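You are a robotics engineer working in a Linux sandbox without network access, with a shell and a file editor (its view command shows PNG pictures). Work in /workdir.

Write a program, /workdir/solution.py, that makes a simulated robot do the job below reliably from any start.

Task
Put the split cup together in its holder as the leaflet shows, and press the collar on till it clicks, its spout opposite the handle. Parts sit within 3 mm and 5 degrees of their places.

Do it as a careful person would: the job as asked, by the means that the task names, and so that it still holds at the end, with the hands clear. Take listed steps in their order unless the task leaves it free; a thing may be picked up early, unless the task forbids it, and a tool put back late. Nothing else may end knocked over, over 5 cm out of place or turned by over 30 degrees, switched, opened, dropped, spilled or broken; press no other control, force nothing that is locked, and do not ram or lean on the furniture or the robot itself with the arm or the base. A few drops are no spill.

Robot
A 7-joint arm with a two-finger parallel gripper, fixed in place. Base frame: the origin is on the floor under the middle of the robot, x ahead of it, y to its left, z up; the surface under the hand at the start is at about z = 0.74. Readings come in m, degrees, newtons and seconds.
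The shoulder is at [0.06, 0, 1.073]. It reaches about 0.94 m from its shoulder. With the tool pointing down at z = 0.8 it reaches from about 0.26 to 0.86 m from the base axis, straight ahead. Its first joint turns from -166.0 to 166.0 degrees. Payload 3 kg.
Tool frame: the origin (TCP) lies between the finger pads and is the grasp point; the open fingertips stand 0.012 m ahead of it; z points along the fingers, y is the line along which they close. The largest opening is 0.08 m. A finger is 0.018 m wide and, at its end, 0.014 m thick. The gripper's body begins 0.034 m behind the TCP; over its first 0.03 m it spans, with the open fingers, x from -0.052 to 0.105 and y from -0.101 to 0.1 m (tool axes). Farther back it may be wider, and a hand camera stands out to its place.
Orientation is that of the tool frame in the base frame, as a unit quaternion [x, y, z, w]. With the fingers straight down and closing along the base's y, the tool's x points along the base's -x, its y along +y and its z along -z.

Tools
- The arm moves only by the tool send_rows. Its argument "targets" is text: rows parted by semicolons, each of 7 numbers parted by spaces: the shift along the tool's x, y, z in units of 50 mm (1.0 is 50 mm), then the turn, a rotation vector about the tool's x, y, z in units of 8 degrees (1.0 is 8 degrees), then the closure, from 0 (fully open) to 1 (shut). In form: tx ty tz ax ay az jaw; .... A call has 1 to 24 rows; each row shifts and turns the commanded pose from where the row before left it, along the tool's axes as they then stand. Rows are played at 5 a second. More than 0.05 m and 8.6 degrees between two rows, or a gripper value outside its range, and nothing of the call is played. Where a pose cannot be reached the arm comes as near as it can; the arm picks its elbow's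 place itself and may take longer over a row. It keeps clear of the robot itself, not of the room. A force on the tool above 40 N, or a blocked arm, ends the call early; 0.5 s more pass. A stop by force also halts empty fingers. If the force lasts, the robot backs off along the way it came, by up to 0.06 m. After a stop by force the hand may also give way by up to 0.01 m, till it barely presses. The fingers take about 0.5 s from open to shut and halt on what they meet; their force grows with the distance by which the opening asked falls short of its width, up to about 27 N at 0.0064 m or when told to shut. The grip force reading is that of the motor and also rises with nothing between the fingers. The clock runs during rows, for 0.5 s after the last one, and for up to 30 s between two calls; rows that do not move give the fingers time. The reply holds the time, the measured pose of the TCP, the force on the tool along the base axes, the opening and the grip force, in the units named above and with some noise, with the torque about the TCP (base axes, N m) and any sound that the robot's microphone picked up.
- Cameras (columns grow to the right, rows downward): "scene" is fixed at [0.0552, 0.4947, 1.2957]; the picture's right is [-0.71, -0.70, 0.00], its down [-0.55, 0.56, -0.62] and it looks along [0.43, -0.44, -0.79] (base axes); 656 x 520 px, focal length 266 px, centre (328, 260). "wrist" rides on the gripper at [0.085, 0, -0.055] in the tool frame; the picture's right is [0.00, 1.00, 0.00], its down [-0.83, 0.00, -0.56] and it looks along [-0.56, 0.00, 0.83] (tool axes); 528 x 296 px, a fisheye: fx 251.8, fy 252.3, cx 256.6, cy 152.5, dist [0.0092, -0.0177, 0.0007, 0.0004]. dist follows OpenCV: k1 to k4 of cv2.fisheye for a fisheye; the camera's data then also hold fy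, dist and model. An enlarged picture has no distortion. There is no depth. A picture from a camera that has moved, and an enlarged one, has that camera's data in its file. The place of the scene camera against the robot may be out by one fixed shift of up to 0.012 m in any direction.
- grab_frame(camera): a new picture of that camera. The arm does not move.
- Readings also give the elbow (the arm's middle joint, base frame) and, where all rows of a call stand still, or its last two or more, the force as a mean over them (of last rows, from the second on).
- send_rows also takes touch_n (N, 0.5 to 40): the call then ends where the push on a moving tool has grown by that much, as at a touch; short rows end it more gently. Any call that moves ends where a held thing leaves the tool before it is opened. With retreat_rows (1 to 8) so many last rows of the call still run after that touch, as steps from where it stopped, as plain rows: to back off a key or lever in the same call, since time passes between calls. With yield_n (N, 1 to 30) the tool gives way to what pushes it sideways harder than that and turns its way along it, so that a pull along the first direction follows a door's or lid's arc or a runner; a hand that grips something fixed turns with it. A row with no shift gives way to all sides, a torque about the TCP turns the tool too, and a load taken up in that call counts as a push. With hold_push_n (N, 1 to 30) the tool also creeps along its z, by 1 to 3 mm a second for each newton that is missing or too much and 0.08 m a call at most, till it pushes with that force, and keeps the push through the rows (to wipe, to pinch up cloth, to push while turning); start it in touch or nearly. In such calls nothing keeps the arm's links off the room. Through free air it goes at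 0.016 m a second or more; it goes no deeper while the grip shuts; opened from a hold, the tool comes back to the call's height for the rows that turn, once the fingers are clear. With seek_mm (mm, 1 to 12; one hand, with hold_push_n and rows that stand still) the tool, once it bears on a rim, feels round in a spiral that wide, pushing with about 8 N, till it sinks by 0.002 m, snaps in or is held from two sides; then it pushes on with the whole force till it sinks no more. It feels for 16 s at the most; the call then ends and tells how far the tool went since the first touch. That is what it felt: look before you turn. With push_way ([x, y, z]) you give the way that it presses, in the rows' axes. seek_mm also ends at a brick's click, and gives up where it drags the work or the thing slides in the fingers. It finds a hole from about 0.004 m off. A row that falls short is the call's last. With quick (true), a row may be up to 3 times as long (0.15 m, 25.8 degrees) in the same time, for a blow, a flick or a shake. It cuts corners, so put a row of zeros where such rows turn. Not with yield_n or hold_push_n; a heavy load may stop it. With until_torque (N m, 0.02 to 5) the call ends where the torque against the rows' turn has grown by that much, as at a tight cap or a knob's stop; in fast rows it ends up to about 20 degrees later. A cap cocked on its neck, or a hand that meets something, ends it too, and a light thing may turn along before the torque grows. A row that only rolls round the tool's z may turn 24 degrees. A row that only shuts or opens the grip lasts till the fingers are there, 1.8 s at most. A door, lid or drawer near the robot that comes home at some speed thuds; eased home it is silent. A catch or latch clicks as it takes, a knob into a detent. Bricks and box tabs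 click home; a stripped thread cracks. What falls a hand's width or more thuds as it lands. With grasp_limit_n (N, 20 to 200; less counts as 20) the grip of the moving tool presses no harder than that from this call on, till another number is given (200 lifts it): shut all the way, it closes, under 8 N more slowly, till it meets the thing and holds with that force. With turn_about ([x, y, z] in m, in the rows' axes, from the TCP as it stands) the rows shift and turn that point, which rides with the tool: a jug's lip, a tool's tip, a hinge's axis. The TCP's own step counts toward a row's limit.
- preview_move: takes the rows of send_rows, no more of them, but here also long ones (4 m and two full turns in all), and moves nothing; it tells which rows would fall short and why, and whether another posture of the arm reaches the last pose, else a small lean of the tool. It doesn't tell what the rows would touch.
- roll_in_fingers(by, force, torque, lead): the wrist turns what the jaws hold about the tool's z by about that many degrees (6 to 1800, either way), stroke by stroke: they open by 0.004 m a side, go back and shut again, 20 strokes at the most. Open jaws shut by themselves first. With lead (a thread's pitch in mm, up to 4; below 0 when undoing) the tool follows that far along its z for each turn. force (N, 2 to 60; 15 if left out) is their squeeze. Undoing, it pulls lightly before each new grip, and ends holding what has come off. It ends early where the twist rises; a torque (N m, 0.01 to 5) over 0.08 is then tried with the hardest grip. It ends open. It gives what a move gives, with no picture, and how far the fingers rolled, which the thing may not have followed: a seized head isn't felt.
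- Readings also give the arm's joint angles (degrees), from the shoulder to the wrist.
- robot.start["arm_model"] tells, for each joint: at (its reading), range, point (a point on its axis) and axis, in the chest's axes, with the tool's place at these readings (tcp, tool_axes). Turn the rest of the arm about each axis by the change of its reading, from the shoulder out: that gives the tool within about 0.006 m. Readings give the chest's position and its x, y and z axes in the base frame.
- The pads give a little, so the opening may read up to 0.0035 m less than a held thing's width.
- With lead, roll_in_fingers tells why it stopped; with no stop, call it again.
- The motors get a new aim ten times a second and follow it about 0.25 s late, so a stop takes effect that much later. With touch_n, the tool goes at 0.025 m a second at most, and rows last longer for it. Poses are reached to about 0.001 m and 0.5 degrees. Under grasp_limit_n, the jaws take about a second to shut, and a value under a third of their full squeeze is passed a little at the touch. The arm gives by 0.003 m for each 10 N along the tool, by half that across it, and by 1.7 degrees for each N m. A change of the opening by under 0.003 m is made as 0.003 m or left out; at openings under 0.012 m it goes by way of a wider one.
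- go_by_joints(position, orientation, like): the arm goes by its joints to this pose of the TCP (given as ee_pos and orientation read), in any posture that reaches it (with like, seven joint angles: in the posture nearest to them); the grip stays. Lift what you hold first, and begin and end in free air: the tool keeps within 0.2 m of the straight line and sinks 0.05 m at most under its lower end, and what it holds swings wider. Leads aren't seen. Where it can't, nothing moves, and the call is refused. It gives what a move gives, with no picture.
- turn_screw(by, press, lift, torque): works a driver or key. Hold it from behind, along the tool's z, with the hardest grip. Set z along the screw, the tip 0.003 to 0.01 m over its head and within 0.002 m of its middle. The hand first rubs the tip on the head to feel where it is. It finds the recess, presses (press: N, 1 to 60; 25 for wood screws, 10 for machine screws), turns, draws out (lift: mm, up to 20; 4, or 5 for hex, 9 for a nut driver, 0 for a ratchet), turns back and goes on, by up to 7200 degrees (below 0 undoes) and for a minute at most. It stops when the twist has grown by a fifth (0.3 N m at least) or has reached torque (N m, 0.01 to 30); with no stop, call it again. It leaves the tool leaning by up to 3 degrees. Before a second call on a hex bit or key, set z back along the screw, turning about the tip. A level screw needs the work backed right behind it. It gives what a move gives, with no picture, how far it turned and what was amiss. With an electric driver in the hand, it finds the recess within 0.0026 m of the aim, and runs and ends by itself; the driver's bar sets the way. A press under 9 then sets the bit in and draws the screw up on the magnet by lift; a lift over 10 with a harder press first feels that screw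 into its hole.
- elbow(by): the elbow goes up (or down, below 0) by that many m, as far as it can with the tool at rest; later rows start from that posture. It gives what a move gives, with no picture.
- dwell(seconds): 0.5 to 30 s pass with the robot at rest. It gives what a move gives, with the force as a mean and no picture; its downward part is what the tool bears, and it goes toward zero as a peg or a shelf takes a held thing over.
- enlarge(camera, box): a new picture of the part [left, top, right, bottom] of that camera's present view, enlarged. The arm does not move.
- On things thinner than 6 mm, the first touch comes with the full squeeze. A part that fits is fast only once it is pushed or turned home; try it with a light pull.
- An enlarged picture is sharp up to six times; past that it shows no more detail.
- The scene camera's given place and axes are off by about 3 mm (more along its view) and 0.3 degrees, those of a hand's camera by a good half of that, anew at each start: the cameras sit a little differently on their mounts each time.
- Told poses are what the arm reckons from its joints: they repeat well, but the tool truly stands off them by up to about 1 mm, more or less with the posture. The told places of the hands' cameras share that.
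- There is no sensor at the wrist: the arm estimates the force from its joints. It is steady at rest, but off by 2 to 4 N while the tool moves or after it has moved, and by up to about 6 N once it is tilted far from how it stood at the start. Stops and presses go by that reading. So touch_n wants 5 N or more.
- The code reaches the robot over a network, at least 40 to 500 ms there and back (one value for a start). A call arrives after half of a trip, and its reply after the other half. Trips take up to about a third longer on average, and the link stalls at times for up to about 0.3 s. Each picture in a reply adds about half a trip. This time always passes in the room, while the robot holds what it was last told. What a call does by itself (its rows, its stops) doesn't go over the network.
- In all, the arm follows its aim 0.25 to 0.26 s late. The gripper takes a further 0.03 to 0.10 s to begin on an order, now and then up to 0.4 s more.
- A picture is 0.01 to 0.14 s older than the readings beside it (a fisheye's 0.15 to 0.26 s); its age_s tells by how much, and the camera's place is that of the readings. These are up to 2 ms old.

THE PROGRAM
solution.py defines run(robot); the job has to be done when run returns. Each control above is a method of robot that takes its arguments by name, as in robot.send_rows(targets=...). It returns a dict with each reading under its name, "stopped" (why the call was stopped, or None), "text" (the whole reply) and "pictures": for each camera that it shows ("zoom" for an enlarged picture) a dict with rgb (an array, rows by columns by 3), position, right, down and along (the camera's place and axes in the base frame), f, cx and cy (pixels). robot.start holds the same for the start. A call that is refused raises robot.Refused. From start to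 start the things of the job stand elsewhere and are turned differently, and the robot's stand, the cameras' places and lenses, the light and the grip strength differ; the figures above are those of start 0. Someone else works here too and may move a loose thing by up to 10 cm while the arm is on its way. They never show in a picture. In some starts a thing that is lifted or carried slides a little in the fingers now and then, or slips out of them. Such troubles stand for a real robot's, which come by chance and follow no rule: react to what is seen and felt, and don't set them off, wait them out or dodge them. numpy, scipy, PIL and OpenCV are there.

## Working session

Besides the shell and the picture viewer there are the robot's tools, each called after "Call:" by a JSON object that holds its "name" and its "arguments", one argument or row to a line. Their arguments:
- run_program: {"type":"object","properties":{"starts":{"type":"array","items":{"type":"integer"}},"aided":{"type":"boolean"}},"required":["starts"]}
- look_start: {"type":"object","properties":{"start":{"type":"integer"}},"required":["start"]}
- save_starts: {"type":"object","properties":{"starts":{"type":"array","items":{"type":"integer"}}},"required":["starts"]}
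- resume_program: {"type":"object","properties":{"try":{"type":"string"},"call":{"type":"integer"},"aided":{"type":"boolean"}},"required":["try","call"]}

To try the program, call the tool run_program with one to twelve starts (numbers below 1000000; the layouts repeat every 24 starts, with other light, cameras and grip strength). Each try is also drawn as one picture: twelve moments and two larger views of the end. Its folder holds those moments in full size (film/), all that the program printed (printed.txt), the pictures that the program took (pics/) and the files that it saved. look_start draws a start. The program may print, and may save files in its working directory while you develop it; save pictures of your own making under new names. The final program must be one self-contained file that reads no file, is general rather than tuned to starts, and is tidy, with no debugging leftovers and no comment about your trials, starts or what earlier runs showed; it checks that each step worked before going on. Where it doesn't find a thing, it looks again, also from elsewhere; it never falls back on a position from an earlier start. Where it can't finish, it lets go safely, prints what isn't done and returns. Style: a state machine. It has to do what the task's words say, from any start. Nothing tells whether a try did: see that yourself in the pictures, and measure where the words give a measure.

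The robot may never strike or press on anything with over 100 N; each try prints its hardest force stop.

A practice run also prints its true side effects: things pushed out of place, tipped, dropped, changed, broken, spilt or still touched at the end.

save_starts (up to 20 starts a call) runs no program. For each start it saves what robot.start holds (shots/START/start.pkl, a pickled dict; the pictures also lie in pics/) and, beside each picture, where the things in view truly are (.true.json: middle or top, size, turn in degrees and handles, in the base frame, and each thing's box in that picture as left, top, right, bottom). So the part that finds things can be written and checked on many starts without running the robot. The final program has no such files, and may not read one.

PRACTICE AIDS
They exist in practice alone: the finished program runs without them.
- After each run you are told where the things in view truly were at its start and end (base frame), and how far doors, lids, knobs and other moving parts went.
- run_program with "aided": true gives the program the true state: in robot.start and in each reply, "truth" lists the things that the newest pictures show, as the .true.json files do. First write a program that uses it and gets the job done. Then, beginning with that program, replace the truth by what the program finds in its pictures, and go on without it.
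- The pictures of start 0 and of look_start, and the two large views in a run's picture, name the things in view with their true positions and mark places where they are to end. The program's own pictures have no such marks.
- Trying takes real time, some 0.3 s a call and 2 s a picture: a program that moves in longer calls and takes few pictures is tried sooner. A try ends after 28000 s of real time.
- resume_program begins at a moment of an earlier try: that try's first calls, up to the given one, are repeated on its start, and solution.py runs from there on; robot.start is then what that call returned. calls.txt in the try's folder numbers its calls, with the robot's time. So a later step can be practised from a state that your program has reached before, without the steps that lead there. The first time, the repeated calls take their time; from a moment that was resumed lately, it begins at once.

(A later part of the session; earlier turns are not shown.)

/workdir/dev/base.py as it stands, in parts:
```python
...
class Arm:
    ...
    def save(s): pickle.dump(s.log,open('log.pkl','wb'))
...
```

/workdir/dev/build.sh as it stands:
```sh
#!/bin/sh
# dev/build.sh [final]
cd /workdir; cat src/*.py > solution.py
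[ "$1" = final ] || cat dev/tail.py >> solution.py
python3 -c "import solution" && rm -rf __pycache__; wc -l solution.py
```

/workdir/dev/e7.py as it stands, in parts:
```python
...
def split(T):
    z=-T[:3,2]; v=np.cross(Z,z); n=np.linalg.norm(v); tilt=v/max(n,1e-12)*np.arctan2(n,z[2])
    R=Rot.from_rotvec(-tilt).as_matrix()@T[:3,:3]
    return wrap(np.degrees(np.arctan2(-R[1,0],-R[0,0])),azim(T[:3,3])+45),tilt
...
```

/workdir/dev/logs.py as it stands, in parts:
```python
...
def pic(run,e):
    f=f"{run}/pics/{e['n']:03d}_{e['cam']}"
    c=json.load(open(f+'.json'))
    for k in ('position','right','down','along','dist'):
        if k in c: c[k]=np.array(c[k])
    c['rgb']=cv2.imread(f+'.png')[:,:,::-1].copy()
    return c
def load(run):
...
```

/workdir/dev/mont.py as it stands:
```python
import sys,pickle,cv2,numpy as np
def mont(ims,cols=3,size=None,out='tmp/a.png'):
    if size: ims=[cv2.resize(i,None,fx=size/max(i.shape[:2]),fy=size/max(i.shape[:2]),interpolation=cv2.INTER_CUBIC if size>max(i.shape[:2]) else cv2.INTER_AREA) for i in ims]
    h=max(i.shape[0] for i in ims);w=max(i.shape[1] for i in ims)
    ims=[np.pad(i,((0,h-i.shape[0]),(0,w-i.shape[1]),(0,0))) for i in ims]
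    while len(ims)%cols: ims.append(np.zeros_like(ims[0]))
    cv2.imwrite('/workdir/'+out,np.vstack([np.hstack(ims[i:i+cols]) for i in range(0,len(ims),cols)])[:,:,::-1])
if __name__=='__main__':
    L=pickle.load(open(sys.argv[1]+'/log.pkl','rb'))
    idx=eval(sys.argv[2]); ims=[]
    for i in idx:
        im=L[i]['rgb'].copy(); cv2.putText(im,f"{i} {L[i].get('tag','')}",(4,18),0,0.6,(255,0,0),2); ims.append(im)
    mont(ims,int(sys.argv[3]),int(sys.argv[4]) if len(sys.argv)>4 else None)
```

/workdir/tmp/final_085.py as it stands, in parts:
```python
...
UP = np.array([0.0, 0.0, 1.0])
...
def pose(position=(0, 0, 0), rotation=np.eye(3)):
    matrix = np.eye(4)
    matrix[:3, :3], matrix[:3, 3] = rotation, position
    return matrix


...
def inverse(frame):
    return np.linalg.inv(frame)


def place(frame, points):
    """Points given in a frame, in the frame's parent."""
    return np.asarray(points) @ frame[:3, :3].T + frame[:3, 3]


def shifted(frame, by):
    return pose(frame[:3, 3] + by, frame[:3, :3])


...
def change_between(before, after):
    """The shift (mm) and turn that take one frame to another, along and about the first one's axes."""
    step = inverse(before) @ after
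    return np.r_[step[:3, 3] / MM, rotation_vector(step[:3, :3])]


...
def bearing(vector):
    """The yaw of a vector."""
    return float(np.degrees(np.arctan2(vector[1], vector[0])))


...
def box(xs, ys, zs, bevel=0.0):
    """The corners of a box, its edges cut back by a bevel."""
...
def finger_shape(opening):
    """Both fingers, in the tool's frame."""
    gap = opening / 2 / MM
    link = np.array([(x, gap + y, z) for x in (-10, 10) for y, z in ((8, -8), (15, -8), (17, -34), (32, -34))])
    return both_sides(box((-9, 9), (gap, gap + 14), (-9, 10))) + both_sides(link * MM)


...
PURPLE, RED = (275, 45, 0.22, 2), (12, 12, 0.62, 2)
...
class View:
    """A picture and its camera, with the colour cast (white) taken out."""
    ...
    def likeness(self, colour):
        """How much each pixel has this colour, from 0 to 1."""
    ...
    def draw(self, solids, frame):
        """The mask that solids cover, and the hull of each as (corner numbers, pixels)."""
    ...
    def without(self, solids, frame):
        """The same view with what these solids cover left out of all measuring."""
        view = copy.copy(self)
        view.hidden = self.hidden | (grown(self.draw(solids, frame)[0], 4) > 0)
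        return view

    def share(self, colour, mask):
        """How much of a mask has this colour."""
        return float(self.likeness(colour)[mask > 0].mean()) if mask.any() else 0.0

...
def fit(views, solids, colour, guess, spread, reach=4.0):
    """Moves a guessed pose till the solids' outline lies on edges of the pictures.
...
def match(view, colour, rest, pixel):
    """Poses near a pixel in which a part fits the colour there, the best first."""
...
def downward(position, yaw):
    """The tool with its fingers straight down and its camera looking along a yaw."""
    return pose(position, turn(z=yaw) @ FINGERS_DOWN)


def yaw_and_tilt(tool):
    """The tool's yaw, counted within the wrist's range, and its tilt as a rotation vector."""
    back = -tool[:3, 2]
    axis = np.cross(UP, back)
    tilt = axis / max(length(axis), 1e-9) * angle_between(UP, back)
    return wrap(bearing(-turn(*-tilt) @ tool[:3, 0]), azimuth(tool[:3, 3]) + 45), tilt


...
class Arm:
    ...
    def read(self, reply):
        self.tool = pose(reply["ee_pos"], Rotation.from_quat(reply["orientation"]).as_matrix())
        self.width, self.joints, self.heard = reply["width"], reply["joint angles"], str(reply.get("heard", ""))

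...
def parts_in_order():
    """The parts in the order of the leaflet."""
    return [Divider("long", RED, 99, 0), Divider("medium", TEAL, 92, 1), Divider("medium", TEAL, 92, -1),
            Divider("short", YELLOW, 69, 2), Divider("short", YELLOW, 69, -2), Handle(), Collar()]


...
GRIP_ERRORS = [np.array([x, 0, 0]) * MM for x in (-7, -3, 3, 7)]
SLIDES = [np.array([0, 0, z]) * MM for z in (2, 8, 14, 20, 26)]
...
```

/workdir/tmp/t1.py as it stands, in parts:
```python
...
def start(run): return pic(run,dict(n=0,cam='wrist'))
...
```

```bash
cd /workdir && cat > dev/sheet.py <<'E'
import sys,glob,os
from PIL import Image, ImageDraw
run,lo,hi=sys.argv[1],int(sys.argv[2]),int(sys.argv[3]); W=int(sys.argv[4]) if len(sys.argv)>4 else 200; kind=sys.argv[5] if len(sys.argv)>5 else 'zoom'
fs=sorted(glob.glob(f'runs/{run}/pics/*.png'))
sel=[f for f in fs if lo<=int(os.path.basename(f)[:3])<=hi and kind in f]
cols=1600//W; H=W if kind=='zoom' else W*9//16
im=Image.new('RGB',(cols*W,((len(sel)+cols-1)//cols)*H))
for i,f in enumerate(sel):
    a=Image.open(f).convert('RGB'); a.thumbnail((W,H)); im.paste(a,((i%cols)*W,(i//cols)*H))
    ImageDraw.Draw(im).text(((i%cols)*W+2,(i//cols)*H+2),os.path.basename(f)[:3],fill=(255,0,0))
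im.save('tmp/sheet.png'); print(len(sel))
E
python3 dev/sheet.py 087_start4109 15 130 200; awk '{printf "%s:%s:%s ", $1,$2,substr($4,1,4)}' runs/087_start4109/calls.txt | cut -c1-2500
```

```text
20
1:0.6:prev 2:4.0:send 3:5.8:go_b 4:6.0:grab 5:7.2:send 6:7.3:grab 7:7.5:grab 8:9.7:send 9:9.8:enla 10:13.4:send 11:13.5:enla 12:19.1:send 13:20.3:send 14:20.4:enla 15:21.9:send 16:22.0:enla 17:26.1:send 18:26.2:grab 19:30.1:send 20:30.2:enla 21:32.5:send 22:36.0:send 23:37.0:send 24:37.1:enla 25:38.9:send 26:40.3:send 27:40.4:enla 28:42.5:send 29:42.6:enla 30:42.9:enla 31:44.0:send 32:46.6:send 33:48.7:send 34:50.1:send 35:51.3:send 36:52.3:send 37:53.3:send 38:53.4:enla 39:57.6:send 40:57.7:grab 41:61.2:send 42:61.3:enla 43:64.8:send 44:65.0:enla 45:68.8:send 46:69.0:enla 47:79.5:prev 48:82.5:send 49:85.5:send 50:90.1:send 51:91.1:send 52:92.1:send 53:93.2:send 54:94.2:send 55:95.4:send 56:97.8:send 57:97.9:grab 58:101.4:send 59:101.5:enla 60:105.0:send 61:105.1:enla 62:109.0:send 63:109.1:enla 64:119.4:prev 65:123.7:send 66:126.6:send 67:131.1:send 68:132.3:send 69:133.3:send 70:134.4:send 71:135.4:send 72:136.6:send 73:142.1:send 74:144.3:send 75:148.7:go_b 76:148.8:grab 77:152.3:send 78:152.4:enla 79:155.9:send 80:156.0:enla 81:159.9:send 82:160.0:enla 83:170.7:prev 84:173.8:send 85:176.7:send 86:181.0:send 87:182.1:send 88:183.1:send 89:184.1:send 90:185.1:send 91:186.3:send 92:188.9:send 93:189.0:grab 94:192.5:send 95:192.6:enla 96:196.1:send 97:196.2:enla 98:200.2:send 99:200.3:enla 100:211.0:prev 101:215.3:send 102:218.2:send 103:222.8:send 104:223.8:send 105:224.9:send 106:225.9:send 107:226.9:send 108:228.1:send 109:233.6:send 110:235.8:send 111:235.9:grab 112:239.4:send 113:239.5:enla 114:243.0:send 115:243.1:enla 116:246.9:send 117:247.1:enla 118:257.9:prev 119:261.0:send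 120:263.9:send 121:268.5:send 122:269.5:send 123:270.5:send 124:271.5:send 125:272.5:send 126:273.6:send 127:276.0:send 128:280.2:go_b 129:280.3:grab 130:283.8:send 131:283.9:enla 132:287.4:send 133:287.5:enla 134:291.4:send 135:291.6:enla 136:301.6:prev 137:305.8:send 138:308.7:send 139:313.5:send 140:314.5:send 141:315.5:send 142:316.7:send 143:317.7:send 144:319.0:send 145:324.4:send 146:326.6:send 147:326.8:grab 148:330.2:send 149:330.3:enla 150:333.8:send 151:333.9:enla 152:337.8:send 153:337.9:enla 154:348.9:prev 155:351.9:send 156:354.8:send 157:359.3:send 158:360.4:send 159:361.4:send 160:362.6:send 161:363.6:send 162:364.9:send 163:367.3:send 164:367.4:grab 165:370.9:send 166:371.0:enla 167:374.4:send 168:374.6:enla 169:378.5:send 170:378.6:enla 171:389.2:prev 172:392.8:send 173:396.7:send 174:399.5:send 175:400.5:send 176:401.5:send 177:402.6:send 178:403.6:send 179:
```

View /workdir/tmp/sheet.png

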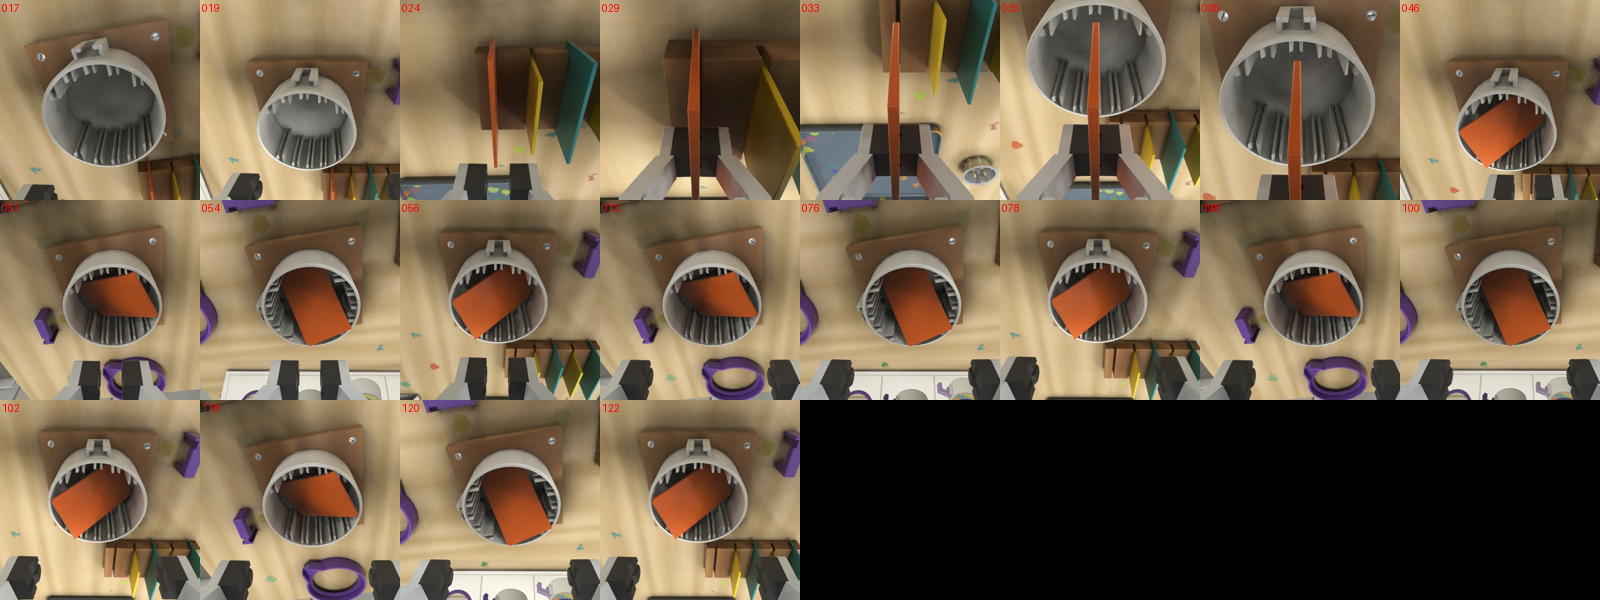

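```bash
cd /workdir && cat > solution.py <<'E'
def run(robot):
    print(robot.start['text'][:900])
    robot.grab_frame(camera='wrist')
    robot.enlarge(camera='wrist', box=[140,40,380,280])
    robot.grab_frame(camera='scene')
E
```

```text
(no output)
```

Call:
{"name": "resume_program", "arguments": {
  "try": "087_start4109",
  "call": 32,
  "aided": true
}}

```text
start 4109: the program ran to its end; ended at 47 s after 3 calls; force stops 0; side effects: split divider is still touched; picture: runs/088_start4109/film.png
truly, at the start (base frame, m): short divider middle [0.003, 0.524, 0.775], turned 0.0 degrees; medium divider middle [0.003, 0.428, 0.775], turned 0.0 degrees; long divider middle [0.004, 0.556, 0.775], turned 0.0 degrees; medium divider middle [0.003, 0.492, 0.775], turned 0.0 degrees; short divider middle [0.003, 0.46, 0.775], turned 0.0 degrees; slide-in handle middle [0.198, 0.479, 0.756], turned 177.0 degrees; spout collar middle [0.36, 0.595, 0.752], turned 44.0 degrees; pouring strainer middle [-0.245, 0.427, 0.757], turned 0.0 degrees; drip tray middle [-0.245, 0.602, 0.747], turned 0.0 degrees; slotted block middle [0.003, 0.492, 0.751], turned 0.0 degrees; small white canvas middle [-0.465, 0.497, 0.748], turned 0.0 degrees; cork block middle [-0.465, 0.647, 0.75], turned 0.0 degrees; canvas leaflet middle [-0.34, 0.866, 0.873], turned 0.0 degrees
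truly, at the end (base frame, m): short divider middle [0.003, 0.525, 0.775], turned 0.0 degrees; medium divider middle [0.003, 0.43, 0.775], turned 0.0 degrees; long divider middle [0.158, 0.587, 0.847], turned 0.0 degrees; medium divider middle [0.003, 0.493, 0.775], turned 0.0 degrees; short divider middle [0.003, 0.461, 0.775], turned 0.0 degrees; slide-in handle middle [0.198, 0.479, 0.756], turned 177.0 degrees; spout collar middle [0.36, 0.595, 0.752], turned 44.0 degrees; split cup body middle [0.159, 0.587, 0.777], turned 0.0 degrees; slotted block middle [0.003, 0.493, 0.751], turned 0.0 degrees; split cup leaflet middle [0.158, 0.872, 0.873], turned -9.0 degrees; drip tray middle [-0.245, 0.602, 0.747], turned 0.0 degrees; pouring strainer middle [-0.245, 0.427, 0.757], turned 0.0 degrees
time: 46.6
ee_pos: [0.1587, 0.5871, 0.8579]
orientation: [1.0, 0.002, 0.003, 0.0]
contact_force: [-0.3, 0.3, 0.6]
torque: [0.0, -0.12, 0.02]
width: 0.0024
grip_force: 35.8
joint angles: [61.7, 27.1, 19.0, 117.2, -14.4, 37.8, -90.0]
elbow: [0.1369, 0.2001, 1.3192]
joints allow a turn about the tool's z of: [250.0, -140.0]
chest position: [-0.0, -0.0, 1.0731]
chest axes: [[1.0, 0.0, 0.0], [0.0, 1.0, 0.0], [0.0, 0.0, 1.0]]
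```

Call:
{"name": "resume_program", "arguments": {
  "try": "087_start4109",
  "call": 33,
  "aided": true
}}

```text
start 4109: the program ran to its end; ended at 49 s after 3 calls; force stops 0; side effects: split divider is still touched; picture: runs/089_start4109/film.png
truly, at the start (base frame, m): short divider middle [0.003, 0.524, 0.775], turned 0.0 degrees; medium divider middle [0.003, 0.428, 0.775], turned 0.0 degrees; long divider middle [0.004, 0.556, 0.775], turned 0.0 degrees; medium divider middle [0.003, 0.492, 0.775], turned 0.0 degrees; short divider middle [0.003, 0.46, 0.775], turned 0.0 degrees; slide-in handle middle [0.198, 0.479, 0.756], turned 177.0 degrees; spout collar middle [0.36, 0.595, 0.752], turned 44.0 degrees; pouring strainer middle [-0.245, 0.427, 0.757], turned 0.0 degrees; drip tray middle [-0.245, 0.602, 0.747], turned 0.0 degrees; slotted block middle [0.003, 0.492, 0.751], turned 0.0 degrees; small white canvas middle [-0.465, 0.497, 0.748], turned 0.0 degrees; cork block middle [-0.465, 0.647, 0.75], turned 0.0 degrees; canvas leaflet middle [-0.34, 0.866, 0.873], turned 0.0 degrees
truly, at the end (base frame, m): short divider middle [0.003, 0.525, 0.775], turned 0.0 degrees; medium divider middle [0.003, 0.43, 0.775], turned 0.0 degrees; long divider middle [0.159, 0.588, 0.835], turned 0.0 degrees; medium divider middle [0.003, 0.493, 0.775], turned 0.0 degrees; short divider middle [0.003, 0.461, 0.775], turned 0.0 degrees; slide-in handle middle [0.198, 0.479, 0.756], turned 177.0 degrees; spout collar middle [0.36, 0.595, 0.752], turned 44.0 degrees; split cup body middle [0.159, 0.587, 0.777], turned 0.0 degrees; slotted block middle [0.003, 0.493, 0.751], turned 0.0 degrees; split cup leaflet middle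 [0.158, 0.872, 0.873], turned -9.0 degrees; drip tray middle [-0.245, 0.602, 0.747], turned 0.0 degrees; pouring strainer middle [-0.245, 0.427, 0.757], turned 0.0 degrees
time: 48.7
ee_pos: [0.1588, 0.5877, 0.8459]
orientation: [1.0, 0.0, 0.002, -0.002]
contact_force: [-0.5, -0.1, 0.0]
torque: [-0.11, -0.21, 0.09]
width: 0.0024
grip_force: 35.8
joint angles: [61.8, 28.5, 18.7, 117.1, -15.2, 36.4, -89.3]
elbow: [0.1399, 0.2061, 1.3132]
joints allow a turn about the tool's z of: [250.0, -140.0]
chest position: [-0.0, -0.0, 1.0731]
chest axes: [[1.0, 0.0, 0.0], [0.0, 1.0, 0.0], [0.0, 0.0, 1.0]]
stopped in row 7: the force on the tool changed by as much as was asked; the commanded pose now lies on the row's line, as far along as the tool got
```

```bash
cd /workdir && dev/build.sh final; ls runs | tail -4
```

```text
1718 solution.py
087_start8233
087_start9258
088_start4109
089_start4109
```

```bash
cd /workdir; dev/build.sh; cat dev/logs.py; cat dev/sum.py
```

```text
1785 solution.py
import sys,pickle,json,glob,cv2,numpy as np
sys.path.insert(0,'/workdir/dev')
from mont import mont
def pic(run,e):
    f=f"{run}/pics/{e['n']:03d}_{e['cam']}"
    c=json.load(open(f+'.json'))
    for k in ('position','right','down','along','dist'):
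        if k in c: c[k]=np.array(c[k])
    c['rgb']=cv2.imread(f+'.png')[:,:,::-1].copy()
    return c
def load(run):
    L=pickle.load(open(run+'/log.pkl','rb'))
    files=sorted(glob.glob(run+'/pics/*.png'),key=lambda f:int(f.split('/')[-1].split('_')[0]))
    files=[f for f in files if not f.split('/')[-1].startswith('000')]
    if len(files)==len(L)+1: files=files[1:]
    if len(files)==len(L):
        for e,f in zip(L,files): e['n']=int(f.split('/')[-1].split('_')[0])
    else: print('count mismatch',run,len(files),len(L))
    return L
if __name__=='__main__':
    ims=[]
    for spec in sys.argv[3:]:
        run,tags=spec.split(':'); L=load(run)
        for tag in tags.split(','):
            k=0
            if '#' in tag: tag,k=tag.split('#'); k=int(k)
            e=[e for e in L if e['tag'].startswith(tag)][k]
            im=pic(run,e)['rgb']; cv2.putText(im,f"{run[-7:]} {e['tag']}",(4,18),0,0.6,(255,0,0),2); ims.append(im)
    mont(ims,int(sys.argv[1]),int(sys.argv[2]))
import sys,glob,re,collections
# python3 dev/sum.py 017 : anomalies of each run of a batch
for run in sorted(glob.glob('/workdir/runs/%s_*'%sys.argv[1]),key=lambda r:int(r.split('start')[-1])):
    try: L=open(run+'/out.txt').read().splitlines()
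    except OSError: print(run,'no out'); continue
    seq=collections.OrderedDict(); notes=[]; state=''; part=''; lows=[]
    for l in L:
        m=re.match(r'(\w+) (.*)#(\d+) t',l)
        if m:
            state,part,n=m.group(1),m.group(2).strip(),m.group(3)
            seq.setdefault(part,[]).append(state); continue
        s=l.strip(); tag='%s/%s#%s '%(part[:3],state,n)
        if (s.startswith(('STOP','OFF','REFUSED')) and state!='drag') or (s.startswith('HEARD') and 'snap' not in s) or (s.startswith('touch') and state not in('press','put_back','push_home','drag','set_down','stand_up')): notes.append(tag+s[:70])
        if s.startswith('hold'):
            v=eval(s[5:s.index(']')+1]); sup=float(s.split('sup')[1].split()[0])
            if v[2]<-2.5 and not (notes and 'slid' in notes[-1] and abs(float(notes[-1].split()[-1])-v[2])<1.5 and part[:3]==notes[-1][:3]): notes.append(tag+'slid %.1f'%v[2])
            if sup<.55: notes.append(tag+'sup %.2f'%sup)
        if s.startswith('mouth') and 'touch' in s:
            v=eval(s[6:s.index(']')+1])
            if -v[2]<{'h':30,'c':4}.get(part[0],12): notes.append(tag+'jam %s'%v)
    ab=dict(find='f',approach='a',grasp='g',lift='l',align='A',insert='I',inspect='.',put_back='B',push_home='H',press='P',recover='R',give_up='X',survey='s',get_ready='',gauge='G',finish='',pinch='',back_off='b',size_up='Z',drag='D',set_down='S',scoop='C',search='?',salvage='V',stand_up='U')
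    norm={'lon':'sG.faglAI.','med':'faglAI.'*2,'sho':'faglAI.'*2,'han':'faglAI.','col':'faglAI.P.','':''}
    odd=['%s:%s'%(p[:3],q) for p,q in((p,''.join(ab.get(x,'?') for x in q)) for p,q in seq.items()) if q!=norm[p[:3]]]
    print(run.split('start')[-1],'OK' if any(l.startswith('Done') for l in L) else 'FAIL '+L[-2][:80],L[-1][4:9],*odd,*['| '+n for n in notes[:int(sys.argv[2]) if len(sys.argv)>2 else 8]])
```

Call:
{"name": "run_program", "arguments": {
  "starts": [4109],
  "aided": true
}}

```text
start 4109: the program ran to its end; ended at 293 s after 191 calls; force stops 0; side effects: none; picture: runs/090_start4109/film.png
truly, at the start (base frame, m): short divider middle [0.003, 0.524, 0.775], turned 0.0 degrees; medium divider middle [0.003, 0.428, 0.775], turned 0.0 degrees; long divider middle [0.004, 0.556, 0.775], turned 0.0 degrees; medium divider middle [0.003, 0.492, 0.775], turned 0.0 degrees; short divider middle [0.003, 0.46, 0.775], turned 0.0 degrees; slide-in handle middle [0.198, 0.479, 0.756], turned 177.0 degrees; spout collar middle [0.36, 0.595, 0.752], turned 44.0 degrees; pouring strainer middle [-0.245, 0.427, 0.757], turned 0.0 degrees; drip tray middle [-0.245, 0.602, 0.747], turned 0.0 degrees; slotted block middle [0.003, 0.492, 0.751], turned 0.0 degrees; small white canvas middle [-0.465, 0.497, 0.748], turned 0.0 degrees; cork block middle [-0.465, 0.647, 0.75], turned 0.0 degrees; canvas leaflet middle [-0.34, 0.866, 0.873], turned 0.0 degrees
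truly, at the end (base frame, m): short divider middle [0.155, 0.554, 0.779], turned 1.0 degrees; medium divider middle [0.155, 0.604, 0.779], turned 1.0 degrees; long divider middle [0.155, 0.587, 0.779], turned 1.0 degrees; medium divider middle [0.155, 0.57, 0.779], turned 0.0 degrees; short divider middle [0.155, 0.621, 0.779], turned 1.0 degrees; slide-in handle middle [0.232, 0.589, 0.782], turned 1.0 degrees; spout collar middle [0.151, 0.587, 0.812], turned 0.0 degrees; split cup body middle [0.159, 0.588, 0.777], turned 1.0 degrees; slotted block middle [0.004, 0.498, 0.751], turned -1.0 degrees; split cup leaflet middle [0.158, 0.872, 0.873], turned -9.0 degrees
Done: the dividers and the handle are in their seats, and the collar has clicked. END t293 calls 191
```

```bash
cd /workdir && dev/build.sh final; sed -n '1,50p' runs/090_start4109/out.txt | cut -c1-200; python3 dev/sheet.py 087_start4109 24 35 400
```

```text
1718 solution.py
get_ready long divider #0 t0
survey long divider #1 t0
gauge long divider #7 t7
   cup [154.9, 587.4] 0.0 mount [0.3, 1.5, -0.7]
inspect long divider #14 t20
   cup [155.0, 587.5] -0.0 mount [0.3, 1.5, -0.7]
find long divider #16 t22
   sight t1 n91 [5.0, 553.0, 783.0] -2.0 0.85
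approach long divider #18 t26
   sight t3 n93 [5.0, 558.0, 776.0] 180.0 0.67
   grip [0.0, 0.0, 40.0] 180.0 lean 0.0
grasp long divider #20 t30
pinch long divider #22 t36
   hold [-1.0, 0.0, 0.1, 0.0, -0.1, 0.0] w 0.0024 sup 0.56 ov 30.1
lift long divider #24 t38
   hold [-1.0, 0.0, -0.0, 0.0, -0.1, 0.0] w 0.0024 sup 0.73 ov 30.0
align long divider #27 t41
   hold [-1.0, 0.0, 0.0, 0.0, -0.1, 0.0] w 0.0024 sup 0.75 ov 30.0
insert long divider #30 t43
   mouth [-0.3, -0.0, 2.7]  [0.1, 0.0, 0.1]
   mouth [-0.4, -0.8, -26.5]  [-0.5, -0.2, 0.1]
inspect long divider #36 t54
   cup [154.4, 587.4] 0.05 mount [0.3, 1.5, -0.7]
find medium divider #39 t56
   sight t1 n91 [4.0, 431.0, 783.0] -1.0 0.89
approach medium divider #41 t60
   sight t0 n90 [4.0, 432.0, 775.0] 180.0 0.82
   grip [0.0, 0.0, 40.0] 180.0 lean 0.0
grasp medium divider #43 t65
pinch medium divider #45 t71
   hold [-1.5, 0.0, 1.1, 0.0, 0.1, 0.0] w 0.0024 sup 0.87 ov 31.1
lift medium divider #47 t72
   hold [-1.5, 0.0, 1.1, 0.0, 0.1, 0.0] w 0.0024 sup 0.91 ov 31.1
align medium divider #50 t76
   hold [-1.5, 0.0, 1.2, 0.0, 0.1, 0.0] w 0.0024 sup 0.94 ov 31.1
insert medium divider #53 t78
   mouth [-0.1, 0.2, 2.8]  [0.0, -0.1, -0.2]
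   mouth [0.6, 0.4, -24.3]  [-0.0, -0.1, 0.3]
inspect medium divider #59 t89
   cup [154.5, 587.5] 0.36 mount [0.3, 1.5, -0.7]
find medium divider #62 t91
   sight t1 n89 [4.0, 496.0, 783.0] 179.0 0.88
approach medium divider #64 t96
   sight t0 n90 [5.0, 497.0, 775.0] 179.0 0.82
   grip [0.0, 0.0, 40.0] 180.0 lean 0.0
grasp medium divider #66 t100
pinch medium divider #68 t106
   hold [-0.9, 0.0, -0.0, -0.0, -0.1, -0.0] w 0.0024 sup 0.77 ov 30.0
lift medium divider #70 t107
   hold [-0.9, 0.0, -0.0, 0.0, -0.1, -0.0] w 0.0024 sup 0.92 ov 30.0
4
```

View /workdir/tmp/sheet.png

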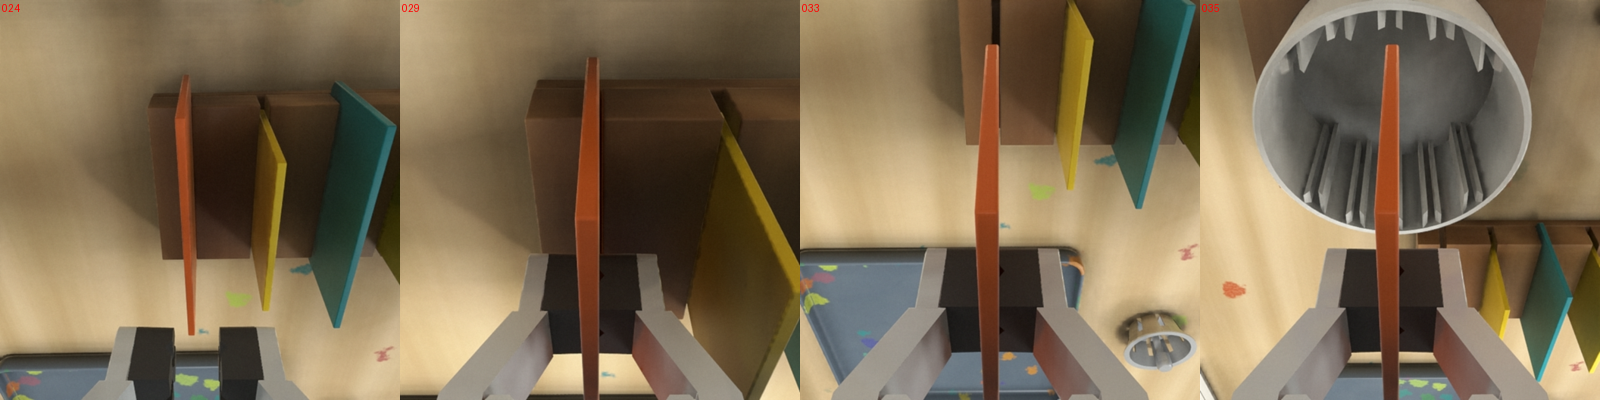

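```bash
cd /workdir && cat > tmp/s20.py <<'E'
import sys,json,cv2,numpy as np
sys.path[:0]=['/workdir','/workdir/dev']
exec(open('/workdir/tmp/final_085.py').read())
from logs import load,pic
np.set_printoptions(precision=2,suppress=True,linewidth=200)
L=load('runs/090_start4109'); e0=[e for e in L if e['tag'].startswith('pinch')][0]
c0=pic('runs/090_start4109',[e for e in L if e['cam']=='wrist'][-1]); ew=[e for e in L if e['cam']=='wrist'][-1]
rel=ew['R'].T@(c0['position']-ew['p']); print('told mount',rel*1000)
run='runs/087_start4109'
def getview(n,tool,width):
    c=pic(run,dict(n=n,cam='zoom'))
    p=c['position']-tool[:3,:3]@rel; tool=pose(p,tool[:3,:3])
    return View(c,e0['white'],place(tool,e0['mount'])).without(finger_shape(width),tool),tool
part=parts_in_order()[0]
R=pose(e0['p'],e0['R'])
print('rerun tool',e0['p'],yaw_and_tilt(R))
for n in (24,29,33,35):
    c=pic(run,dict(n=n,cam='zoom')); print(n,c['position'],bearing(np.cross(UP,c['right'])))
grip=part.grips[0]
for n in (29,33,35):
    c=pic(run,dict(n=n,cam='zoom')); yaw=bearing(np.cross(UP,c['right']))-bearing(np.cross(UP,pic('runs/090_start4109',e0)['right']))+yaw_and_tilt(R)[0]
    view,tool=getview(n,downward((0,0,0),yaw),0.0024)
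    hold=inverse(grip.pose); print(n,'tool',tool[:3,3],yaw)
    for s in [0*UP]+GRIP_ERRORS:
        f,sup=fit([view],part.held_shape,part.colour,tool@shifted(hold,s),part.grip_spread,2.5 if not s.any() else 3)
        print('  ',s*1000,change_between(hold,inverse(tool)@f),round(sup,2))
    if n==29: cv2.imwrite('tmp/lk.png',np.hstack([view.rgb[:,:,::-1].clip(0,255),np.dstack([view.likeness(RED)*255]*3)]).astype(np.uint8))
E
python3 tmp/s20.py
python3 - <<'E'
import glob,re,collections,numpy as np
rows=[]
for f in sorted(glob.glob('/workdir/runs/0[3-9]*/out.txt')):
    L=open(f).read().splitlines(); cur=None
    for i,l in enumerate(L):
        m=re.match(r'(\w+) (.*)#(\d+) t',l)
        if m: state,part=m.group(1),m.group(2).strip(); continue
        s=l.strip()
        if 'divider' not in part: continue
        if s.startswith('hold'):
            v=eval(s[5:s.index(']')+1]); sup=float(s.split('sup')[1].split()[0])
            if state=='pinch': cur=dict(run=f.split('/')[-2],part=part,p=v,sup=sup,later=[],ends=[]); rows.append(cur)
            elif cur: cur['later'].append((v[2],sup))
        if s.startswith('mouth') and cur:
            v=eval(s[6:s.index(']')+1])
            if v[2]<0 or 'touch' in s: cur['ends'].append((v[2],'T' if 'touch' in s else ''))
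x=np.array([r['p'][0] for r in rows]); print(len(rows),np.percentile(x,[0,.5,5,50,95,99.5,100]))
for r in rows:
    if abs(r['p'][0])>3 or any(t and -z<20 for z,t in r['ends']): print(r['run'],r['part'][:3],r['p'][0],r['p'][2],r['sup'],r['later'][:3],r['ends'][:4])
E
```

```text
told mount [ 85.21   0.25 -54.45]
rerun tool [0.   0.56 0.79] (179.5416362084918, array([ 0.12,  0.11, -0.  ]))
24 [0.09 0.55 0.91] -1.4783465596927565
29 [0.09 0.56 0.84] -0.5041898451633419
33 [0.09 0.56 0.94] -0.38387597874218166
35 [0.24 0.59 0.94] -0.2807470727160841
29 tool [0.   0.56 0.79] 179.5015320280085
   [0. 0. 0.] [-1.32  0.21  0.   -0.01 -0.    0.12] 0.43
   [-7.  0.  0.] [-4.09  0.37 -0.    0.25  0.01  0.39] 0.63
   [-3.  0.  0.] [-1.34  0.21 -0.   -0.02  0.    0.11] 0.43
   [3. 0. 0.] [-1.32  0.23  0.    0.01 -0.01  0.12] 0.44
   [7. 0. 0.] [-1.3   0.2   0.   -0.02 -0.01  0.11] 0.42
33 tool [0.   0.56 0.88] 179.62184589442967
   [0. 0. 0.] [-1.15  0.03  0.   -0.03 -0.    0.02] 0.73
   [-7.  0.  0.] [-2.03  0.09 -0.    0.09  0.01  0.1 ] 0.56
   [-3.  0.  0.] [-1.16  0.06 -0.    0.   -0.    0.01] 0.71
   [3. 0. 0.] [-1.14  0.03  0.   -0.03 -0.01  0.02] 0.73
   [7. 0. 0.] [-1.13  0.03  0.   -0.03 -0.01  0.02] 0.73
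35 tool [0.16 0.59 0.88] 179.72497480045578
   [0. 0. 0.] [-0.42  0.07 -0.    0.17 -0.    0.41] 0.72
   [-7.  0.  0.] [-0.44  0.23 -0.    0.34  0.    0.39] 0.8
   [-3.  0.  0.] [-0.43  0.27 -0.    0.37 -0.    0.38] 0.81
   [3. 0. 0.] [-0.42  0.23 -0.    0.34 -0.01  0.39] 0.8
   [7. 0. 0.] [-0.41  0.18 -0.    0.29 -0.01  0.39] 0.74
1055 [-6.5   -3.749 -1.9   -0.6    0.8    3.092  9.6  ]
039_start11 med 3.3 0.3 0.71 [(0.4, 0.63), (0.8, 0.79), (0.7, 0.76)] [(7.2, 'T'), (5.8, 'T'), (-32.5, '')]
040_start1 sho -4.3 -1.4 0.48 [(-1.5, 0.66), (-1.3, 0.65)] [(-12.5, 'T')]
040_start12 med 5.0 -0.1 0.81 [(-0.1, 0.68), (-0.2, 0.76)] [(9.8, 'T'), (-32.9, '')]
040_start14 med -0.4 -0.2 0.98 [(-0.1, 0.97), (0.3, 0.58), (0.3, 0.55)] [(2.9, 'T'), (2.8, 'T'), (2.9, 'T'), (3.3, 'T')]
040_start3 lon -4.5 -0.4 0.62 [(-12.7, 0.86), (-12.5, 0.79)] [(-46.5, '')]
040_start4 med 6.4 -0.9 0.52 [(5.8, 0.94), (6.0, 0.91)] [(-20.6, '')]
040_start6 lon -4.3 -0.4 0.64 [(-16.9, 0.8)] []
042_start1 med -1.6 0.2 0.59 [(0.2, 0.61), (6.1, 0.88)] [(-10.5, 'T')]
042_start10 lon -6.5 0.8 0.59 [(0.7, 0.65), (-0.4, 0.61)] [(-20.0, 'T')]
042_start12 med -4.1 0.4 0.63 [(0.4, 0.6), (0.4, 0.76)] [(-15.2, 'T')]
042_start2 med -4.5 0.4 0.63 [(0.2, 0.62), (-0.1, 0.78)] [(-16.0, 'T')]
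042_start4 sho -1.9 -0.5 0.63 [(-0.2, 0.66), (-0.3, 0.65), (-0.5, 0.92)] [(6.1, 'T'), (-1.9, 'T'), (-3.8, 'T'), (-26.4, '')]
042_start5 med 0.6 -0.2 0.65 [(-0.2, 0.67), (-0.5, 0.71), (-0.8, 0.73)] [(12.9, 'T'), (11.3, 'T'), (10.7, 'T'), (10.1, 'T')]
043_start6 lon 2.8 1.2 1.0 [(1.1, 1.0), (1.2, 1.0), (1.2, 0.99)] [(-0.6, 'T'), (-1.0, 'T'), (-0.8, 'T'), (-0.4, 'T')]
054_start14 med 0.1 0.2 0.75 [(0.2, 0.8), (0.3, 0.82), (0.3, 0.75)] [(-0.2, 'T'), (-0.3, 'T'), (-0.3, 'T'), (-0.5, 'T')]
055_start20 lon -0.8 -0.1 0.73 [(0.0, 0.71), (-0.2, 0.81), (0.0, 0.73)] [(-0.8, 'T'), (-5.8, 'T')]
066_start346 lon 3.2 0.1 0.72 [(0.1, 0.76)] []
076_start33 sho -1.3 0.7 0.68 [(0.6, 0.83), (0.5, 0.47), (0.6, 0.86)] [(-2.3, 'T'), (-2.7, 'T'), (20.0, 'T'), (-9.9, 'T')]
076_start42 med 0.6 0.0 0.8 [(0.0, 0.83), (-0.6, 0.99), (-0.5, 0.96)] [(-4.4, 'T'), (-26.8, '')]
076_start45 sho 3.6 -0.2 0.81 [(-0.3, 0.81), (-0.8, 0.82)] [(-26.2, '')]
082_start50 lon 9.6 1.2 0.73 [(-18.3, 0.78)] []
082_start57 sho 2.5 1.0 0.85 [(-6.4, 0.83), (-6.7, 0.83), (-6.8, 0.84)] [(-1.3, 'T'), (0.2, 'T'), (-32.4, '')]
```

View /workdir/tmp/lk.png

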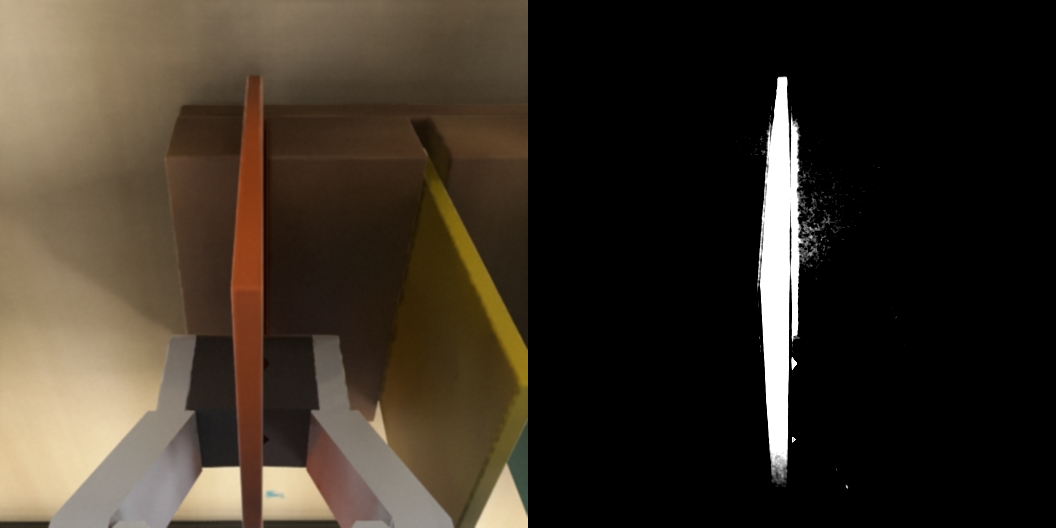

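```bash
cd /workdir && nproc && cat > tmp/s21.py <<'E'
import sys,json,cv2,glob,pickle,io,contextlib,numpy as np
sys.path[:0]=['/workdir','/workdir/dev']
exec(open('/workdir/tmp/final_085.py').read())
from logs import load,pic
from multiprocessing import Pool
cv2.setNumThreads(1)
P={p.name:p for p in parts_in_order()}
def tip(part,view,frame):
    inner,outer=(view.draw([box((part.size/2,),(-1,1),zs)],frame)[0] for zs in ((5,9),(-5,-1)))
    return view.share(part.colour,inner)-view.share(part.colour,outer)
def one(run):
    with contextlib.redirect_stdout(io.StringIO()) as b: L=load(run)
    if b.getvalue(): return []
    out=[]; last=None
    for e in L:
        st,name=e['tag'].split(' ',1) if ' ' in e['tag'] else (e['tag'],'')
        first=e['tag']!=last; last=e['tag']
        if st not in('pinch','lift','align') or 'divider' not in name or not first or e['hold'] is None or e['cam']!='zoom': continue
        part=P[name]; tool=pose(e['p'],e['R'])
        view=View(pic(run,e),e['white'],place(tool,e['mount'])).without(finger_shape(e['width']),tool)
        sp,wide,sh=(part.grip_spread,part.grip_spread,GRIP_ERRORS) if st=='pinch' else (part.held_spread,part.slid_spread,SLIDES)
        tr=[fit([view],part.held_shape,part.colour,tool@e['hold'],sp,2.5)]+[fit([view],part.held_shape,part.colour,tool@shifted(e['hold'],s),wide,3) for s in sh]
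        out.append((run,e['n'],st,name,[(change_between(e['hold'],inverse(tool)@f),s,tip(part,view,f)) for f,s in tr]))
    return out
if __name__=='__main__':
    runs=[r[:-8] for r in sorted(glob.glob('runs/0[4-9]*/log.pkl')) if int(r[5:8])>=45]
    print(len(runs))
    with Pool() as p: R=sum(p.map(one,runs,1),[])
    pickle.dump(R,open('tmp/s21.pkl','wb')); print(len(R))
E
time OMP_NUM_THREADS=1 OPENBLAS_NUM_THREADS=1 timeout 570 python3 tmp/s21.py
```

```text
2
159
2291
real	1m55.711s
user	2m54.749s
sys	0m2.860s
```

```bash
cd /workdir && cat > tmp/s22.py <<'E'
import pickle,numpy as np
np.set_printoptions(precision=1,suppress=True,linewidth=200)
R=pickle.load(open('tmp/s21.pkl','rb'))
def pick(tr,w):
    m=lambda t:t[1]+w*t[2]
    o=max(tr[1:],key=m)
    return o if m(o)>m(tr[0])+.08 else tr[0]
for st in('pinch','lift','align'):
  for nm in('long','medium','short'):
    t=np.array([pick(r[4],0)[2] for r in R if r[2]==st and r[3].startswith(nm)]); print(st,nm,len(t),np.round(np.percentile(t,[0,2,10,50,90]),2).tolist())
for r in R:
    a,b=pick(r[4],0),pick(r[4],.5)
    if np.abs(a[0]-b[0])[[0,2]].max()>.7 or (b[2]<.4 and r[2]!='pinch'): print(r[0][5:],r[1],r[2],r[3][:3],'old',a[0][[0,2,4]],'%.2f %.2f'%a[1:],'new',b[0][[0,2,4]],'%.2f %.2f'%b[1:])
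E
python3 tmp/s22.py
```

```text
pinch long 161 [0.4, 0.73, 0.85, 0.92, 0.97]
pinch medium 294 [0.0, 0.8, 0.86, 0.95, 1.0]
pinch short 312 [0.15, 0.85, 0.93, 0.99, 1.0]
lift long 161 [0.0, 0.62, 0.77, 0.88, 0.95]
lift medium 294 [0.35, 0.72, 0.88, 0.98, 1.0]
lift short 312 [0.96, 0.98, 1.0, 1.0, 1.0]
align long 156 [0.0, 0.0, 0.65, 0.85, 0.92]
align medium 291 [-0.01, 0.0, 0.95, 0.99, 1.0]
align short 310 [0.0, 0.0, 0.16, 1.0, 1.0]
045_start1 66 align med old [ 0. -0. -0.] 0.00 0.00 new [ 0. -0. -0.] 0.00 0.00
045_start7 147 align sho old [ 0. -0.  0.] 0.00 0.00 new [ 0. -0.  0.] 0.00 0.00
054_start13 150 align sho old [ -0.1 -28.7  -0. ] 0.15 0.00 new [ -0.1 -28.7  -0. ] 0.15 0.00
054_start14 66 align med old [0. 0. 0.] 0.01 0.00 new [0. 0. 0.] 0.01 0.00
054_start14 86 align med old [ 0.  -0.1  0. ] 0.57 -0.00 new [ 0.  -0.1  0. ] 0.57 -0.00
054_start14 178 align med old [0.  0.1 0. ] 0.81 0.35 new [0.  0.1 0. ] 0.81 0.35
054_start15 147 align sho old [ 0. -0.  0.] 0.01 0.00 new [ 0. -0.  0.] 0.01 0.00
054_start16 122 align sho old [ 0. -0.  0.] 0.00 0.00 new [ 0. -0.  0.] 0.00 0.00
054_start17 36 align lon old [-0. -0.  0.] 0.00 0.00 new [-0. -0.  0.] 0.00 0.00
054_start17 162 pinch sho old [5.5 0.  0. ] 0.42 0.15 new [ 1.1 -0.   0. ] 0.36 0.91
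054_start18 148 align sho old [ 0. -0.  0.] 0.01 0.00 new [ 0. -0.  0.] 0.01 0.00
054_start19 36 align lon old [0. 0. 0.] 0.00 0.00 new [0. 0. 0.] 0.00 0.00
054_start20 36 align lon old [-0. -0. -0.] 0.01 0.00 new [-0. -0. -0.] 0.01 0.00
054_start21 155 align sho old [ 0. -0. -0.] 0.00 0.00 new [ 0. -0. -0.] 0.00 0.00
054_start22 96 align med old [0. 0. 0.] 0.02 0.00 new [ 0.  -9.9 -0. ] 0.08 1.00
055_start0 34 align lon old [ 0.  0. -0.] 0.00 0.00 new [ 0.  0. -0.] 0.00 0.00
055_start10 36 align lon old [ 0. -0.  0.] 0.01 0.30 new [-0.  -8.2  0. ] 0.01 0.59
055_start14 65 align med old [-0.  0. -0.] 0.01 0.00 new [-0.  0. -0.] 0.01 0.00
055_start2 35 align lon old [-0.  0. -0.] 0.00 0.00 new [-0.  0. -0.] 0.00 0.00
055_start23 149 align sho old [ 0. -0.  0.] 0.00 0.00 new [ 0. -0.  0.] 0.00 0.00
055_start3 35 align lon old [ 0. -0.  0.] 0.00 0.00 new [ 0. -0.  0.] 0.00 0.00
055_start7 151 align sho old [-0. -0. -0.] 0.01 0.00 new [-0. -0. -0.] 0.01 0.00
057_start23 146 align sho old [ 0. -0.  0.] 0.01 0.00 new [ 0. -0.  0.] 0.01 0.00
057_start3 35 align lon old [-0. -0. -0.] 0.00 0.00 new [-0. -0. -0.] 0.00 0.00
061_start176 75 align lon old [-0.3 -1.1 -0. ] 0.74 0.79 new [ 0.  -0.2  0. ] 0.64 0.90
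076_start24 93 align med old [  0.  -19.7   0. ] 0.16 0.00 new [  0.  -19.7   0. ] 0.16 0.00
076_start26 122 align sho old [-0.  0.  0.] 0.00 0.00 new [-0.  0.  0.] 0.00 0.00
076_start27 92 align med old [-0. -0.  0.] 0.34 -0.01 new [-0. -0.  0.] 0.34 -0.01
076_start30 153 align sho old [ 0. -0.  0.] 0.00 0.00 new [ 0. -0.  0.] 0.00 0.00
076_start31 33 align lon old [-0.  0. -0.] 0.01 0.00 new [-0.  0. -0.] 0.01 0.00
076_start33 120 align sho old [-0.  0. -0.] 0.08 0.18 new [ -0.  -14.7   0. ] 0.09 0.33
076_start34 123 align sho old [-0. -0.  0.] 0.00 0.00 new [-0. -0.  0.] 0.00 0.00
076_start35 118 align sho old [-0.  0.  0.] 0.00 0.00 new [-0.  0.  0.] 0.00 0.00
076_start38 153 align sho old [ 0. -0.  0.] 0.01 0.00 new [ 0. -0.  0.] 0.01 0.00
076_start45 149 align sho old [ 0. -0.  0.] 0.01 0.00 new [ 0. -0.  0.] 0.01 0.00
079_start25 117 align sho old [-0. -0. -0.] 0.00 0.00 new [-0. -0. -0.] 0.00 0.00
079_start26 124 align sho old [ 0. -0.  0.] 0.01 0.00 new [ 0. -0.  0.] 0.01 0.00
079_start28 122 align med old [ -0.1 -20.8  -0. ] 0.11 0.00 new [ -0.1 -20.8  -0. ] 0.11 0.00
079_start30 152 align sho old [-0. -0.  0.] 0.00 0.00 new [-0. -0.  0.] 0.00 0.00
079_start31 33 align lon old [-0.  0.  0.] 0.00 0.00 new [-0.  0.  0.] 0.00 0.00
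079_start31 58 pinch med old [ 0.3  0.  -0. ] 0.49 0.00 new [-1. -0.  0.] 0.51 0.16
079_start31 62 lift med old [-0.  -0.1 -0. ] 0.62 0.35 new [-0.  -0.1 -0. ] 0.62 0.35
079_start33 122 align sho old [ -0.  -33.4  -0. ] 0.14 0.00 new [ -0.  -33.4  -0. ] 0.14 0.00
079_start34 134 align sho old [ 0. -0.  0.] 0.00 0.00 new [ 0. -0.  0.] 0.00 0.00
079_start35 120 align sho old [-0. -0.  0.] 0.00 0.00 new [-0. -0.  0.] 0.00 0.00
079_start37 119 align sho old [ 0. -0.  0.] 0.01 0.00 new [ 0. -0.  0.] 0.01 0.00
079_start38 154 align sho old [ 0. -0.  0.] 0.01 0.00 new [ 0. -0.  0.] 0.01 0.00
079_start39 64 align med old [ 0.  0. -0.] 0.04 0.00 new [ 0.  0. -0.] 0.04 0.00
082_start37 124 align sho old [-0.  0. -0.] 0.00 0.00 new [-0.  0. -0.] 0.00 0.00
082_start49 120 align sho old [ 0. -0. -0.] 0.00 0.00 new [ 0. -0. -0.] 0.00 0.00
082_start50 35 align lon old [ 0. -0.  0.] 0.00 0.00 new [ 0. -0.  0.] 0.00 0.00
082_start50 60 pinch lon old [-2.4 -0.  -0. ] 0.68 0.40 new [ 0.9 -2.  -0. ] 0.73 1.00
082_start50 64 lift lon old [ -7.5 -18.    0. ] 0.78 0.00 new [ -7.5 -18.    0. ] 0.78 0.00
082_start51 123 align sho old [-0. -0.  0.] 0.00 0.00 new [-0. -0.  0.] 0.00 0.00
082_start55 162 align sho old [-0. -0.  0.] 0.00 0.00 new [-0. -0.  0.] 0.00 0.00
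082_start57 144 align sho old [-0.  0.  0.] 0.00 0.00 new [-0.  0.  0.] 0.00 0.00
082_start59 35 align lon old [ 0. -0.  0.] 0.00 0.00 new [ 0. -0.  0.] 0.00 0.00
082_start62 36 align lon old [-0. -0.  0.] 0.01 0.00 new [-0. -0.  0.] 0.01 0.00
082_start65 120 align sho old [ 0. -0.  0.] 0.01 0.00 new [ 0. -0.  0.] 0.01 0.00
082_start67 157 align sho old [-0. -0.  0.] 0.00 0.00 new [-0. -0.  0.] 0.00 0.00
082_start69 153 align sho old [ 0. -0.  0.] 0.00 0.00 new [ 0. -0.  0.] 0.00 0.00
082_start70 35 align lon old [-0.  0. -0.] 0.01 0.00 new [-0.  0. -0.] 0.01 0.00
```

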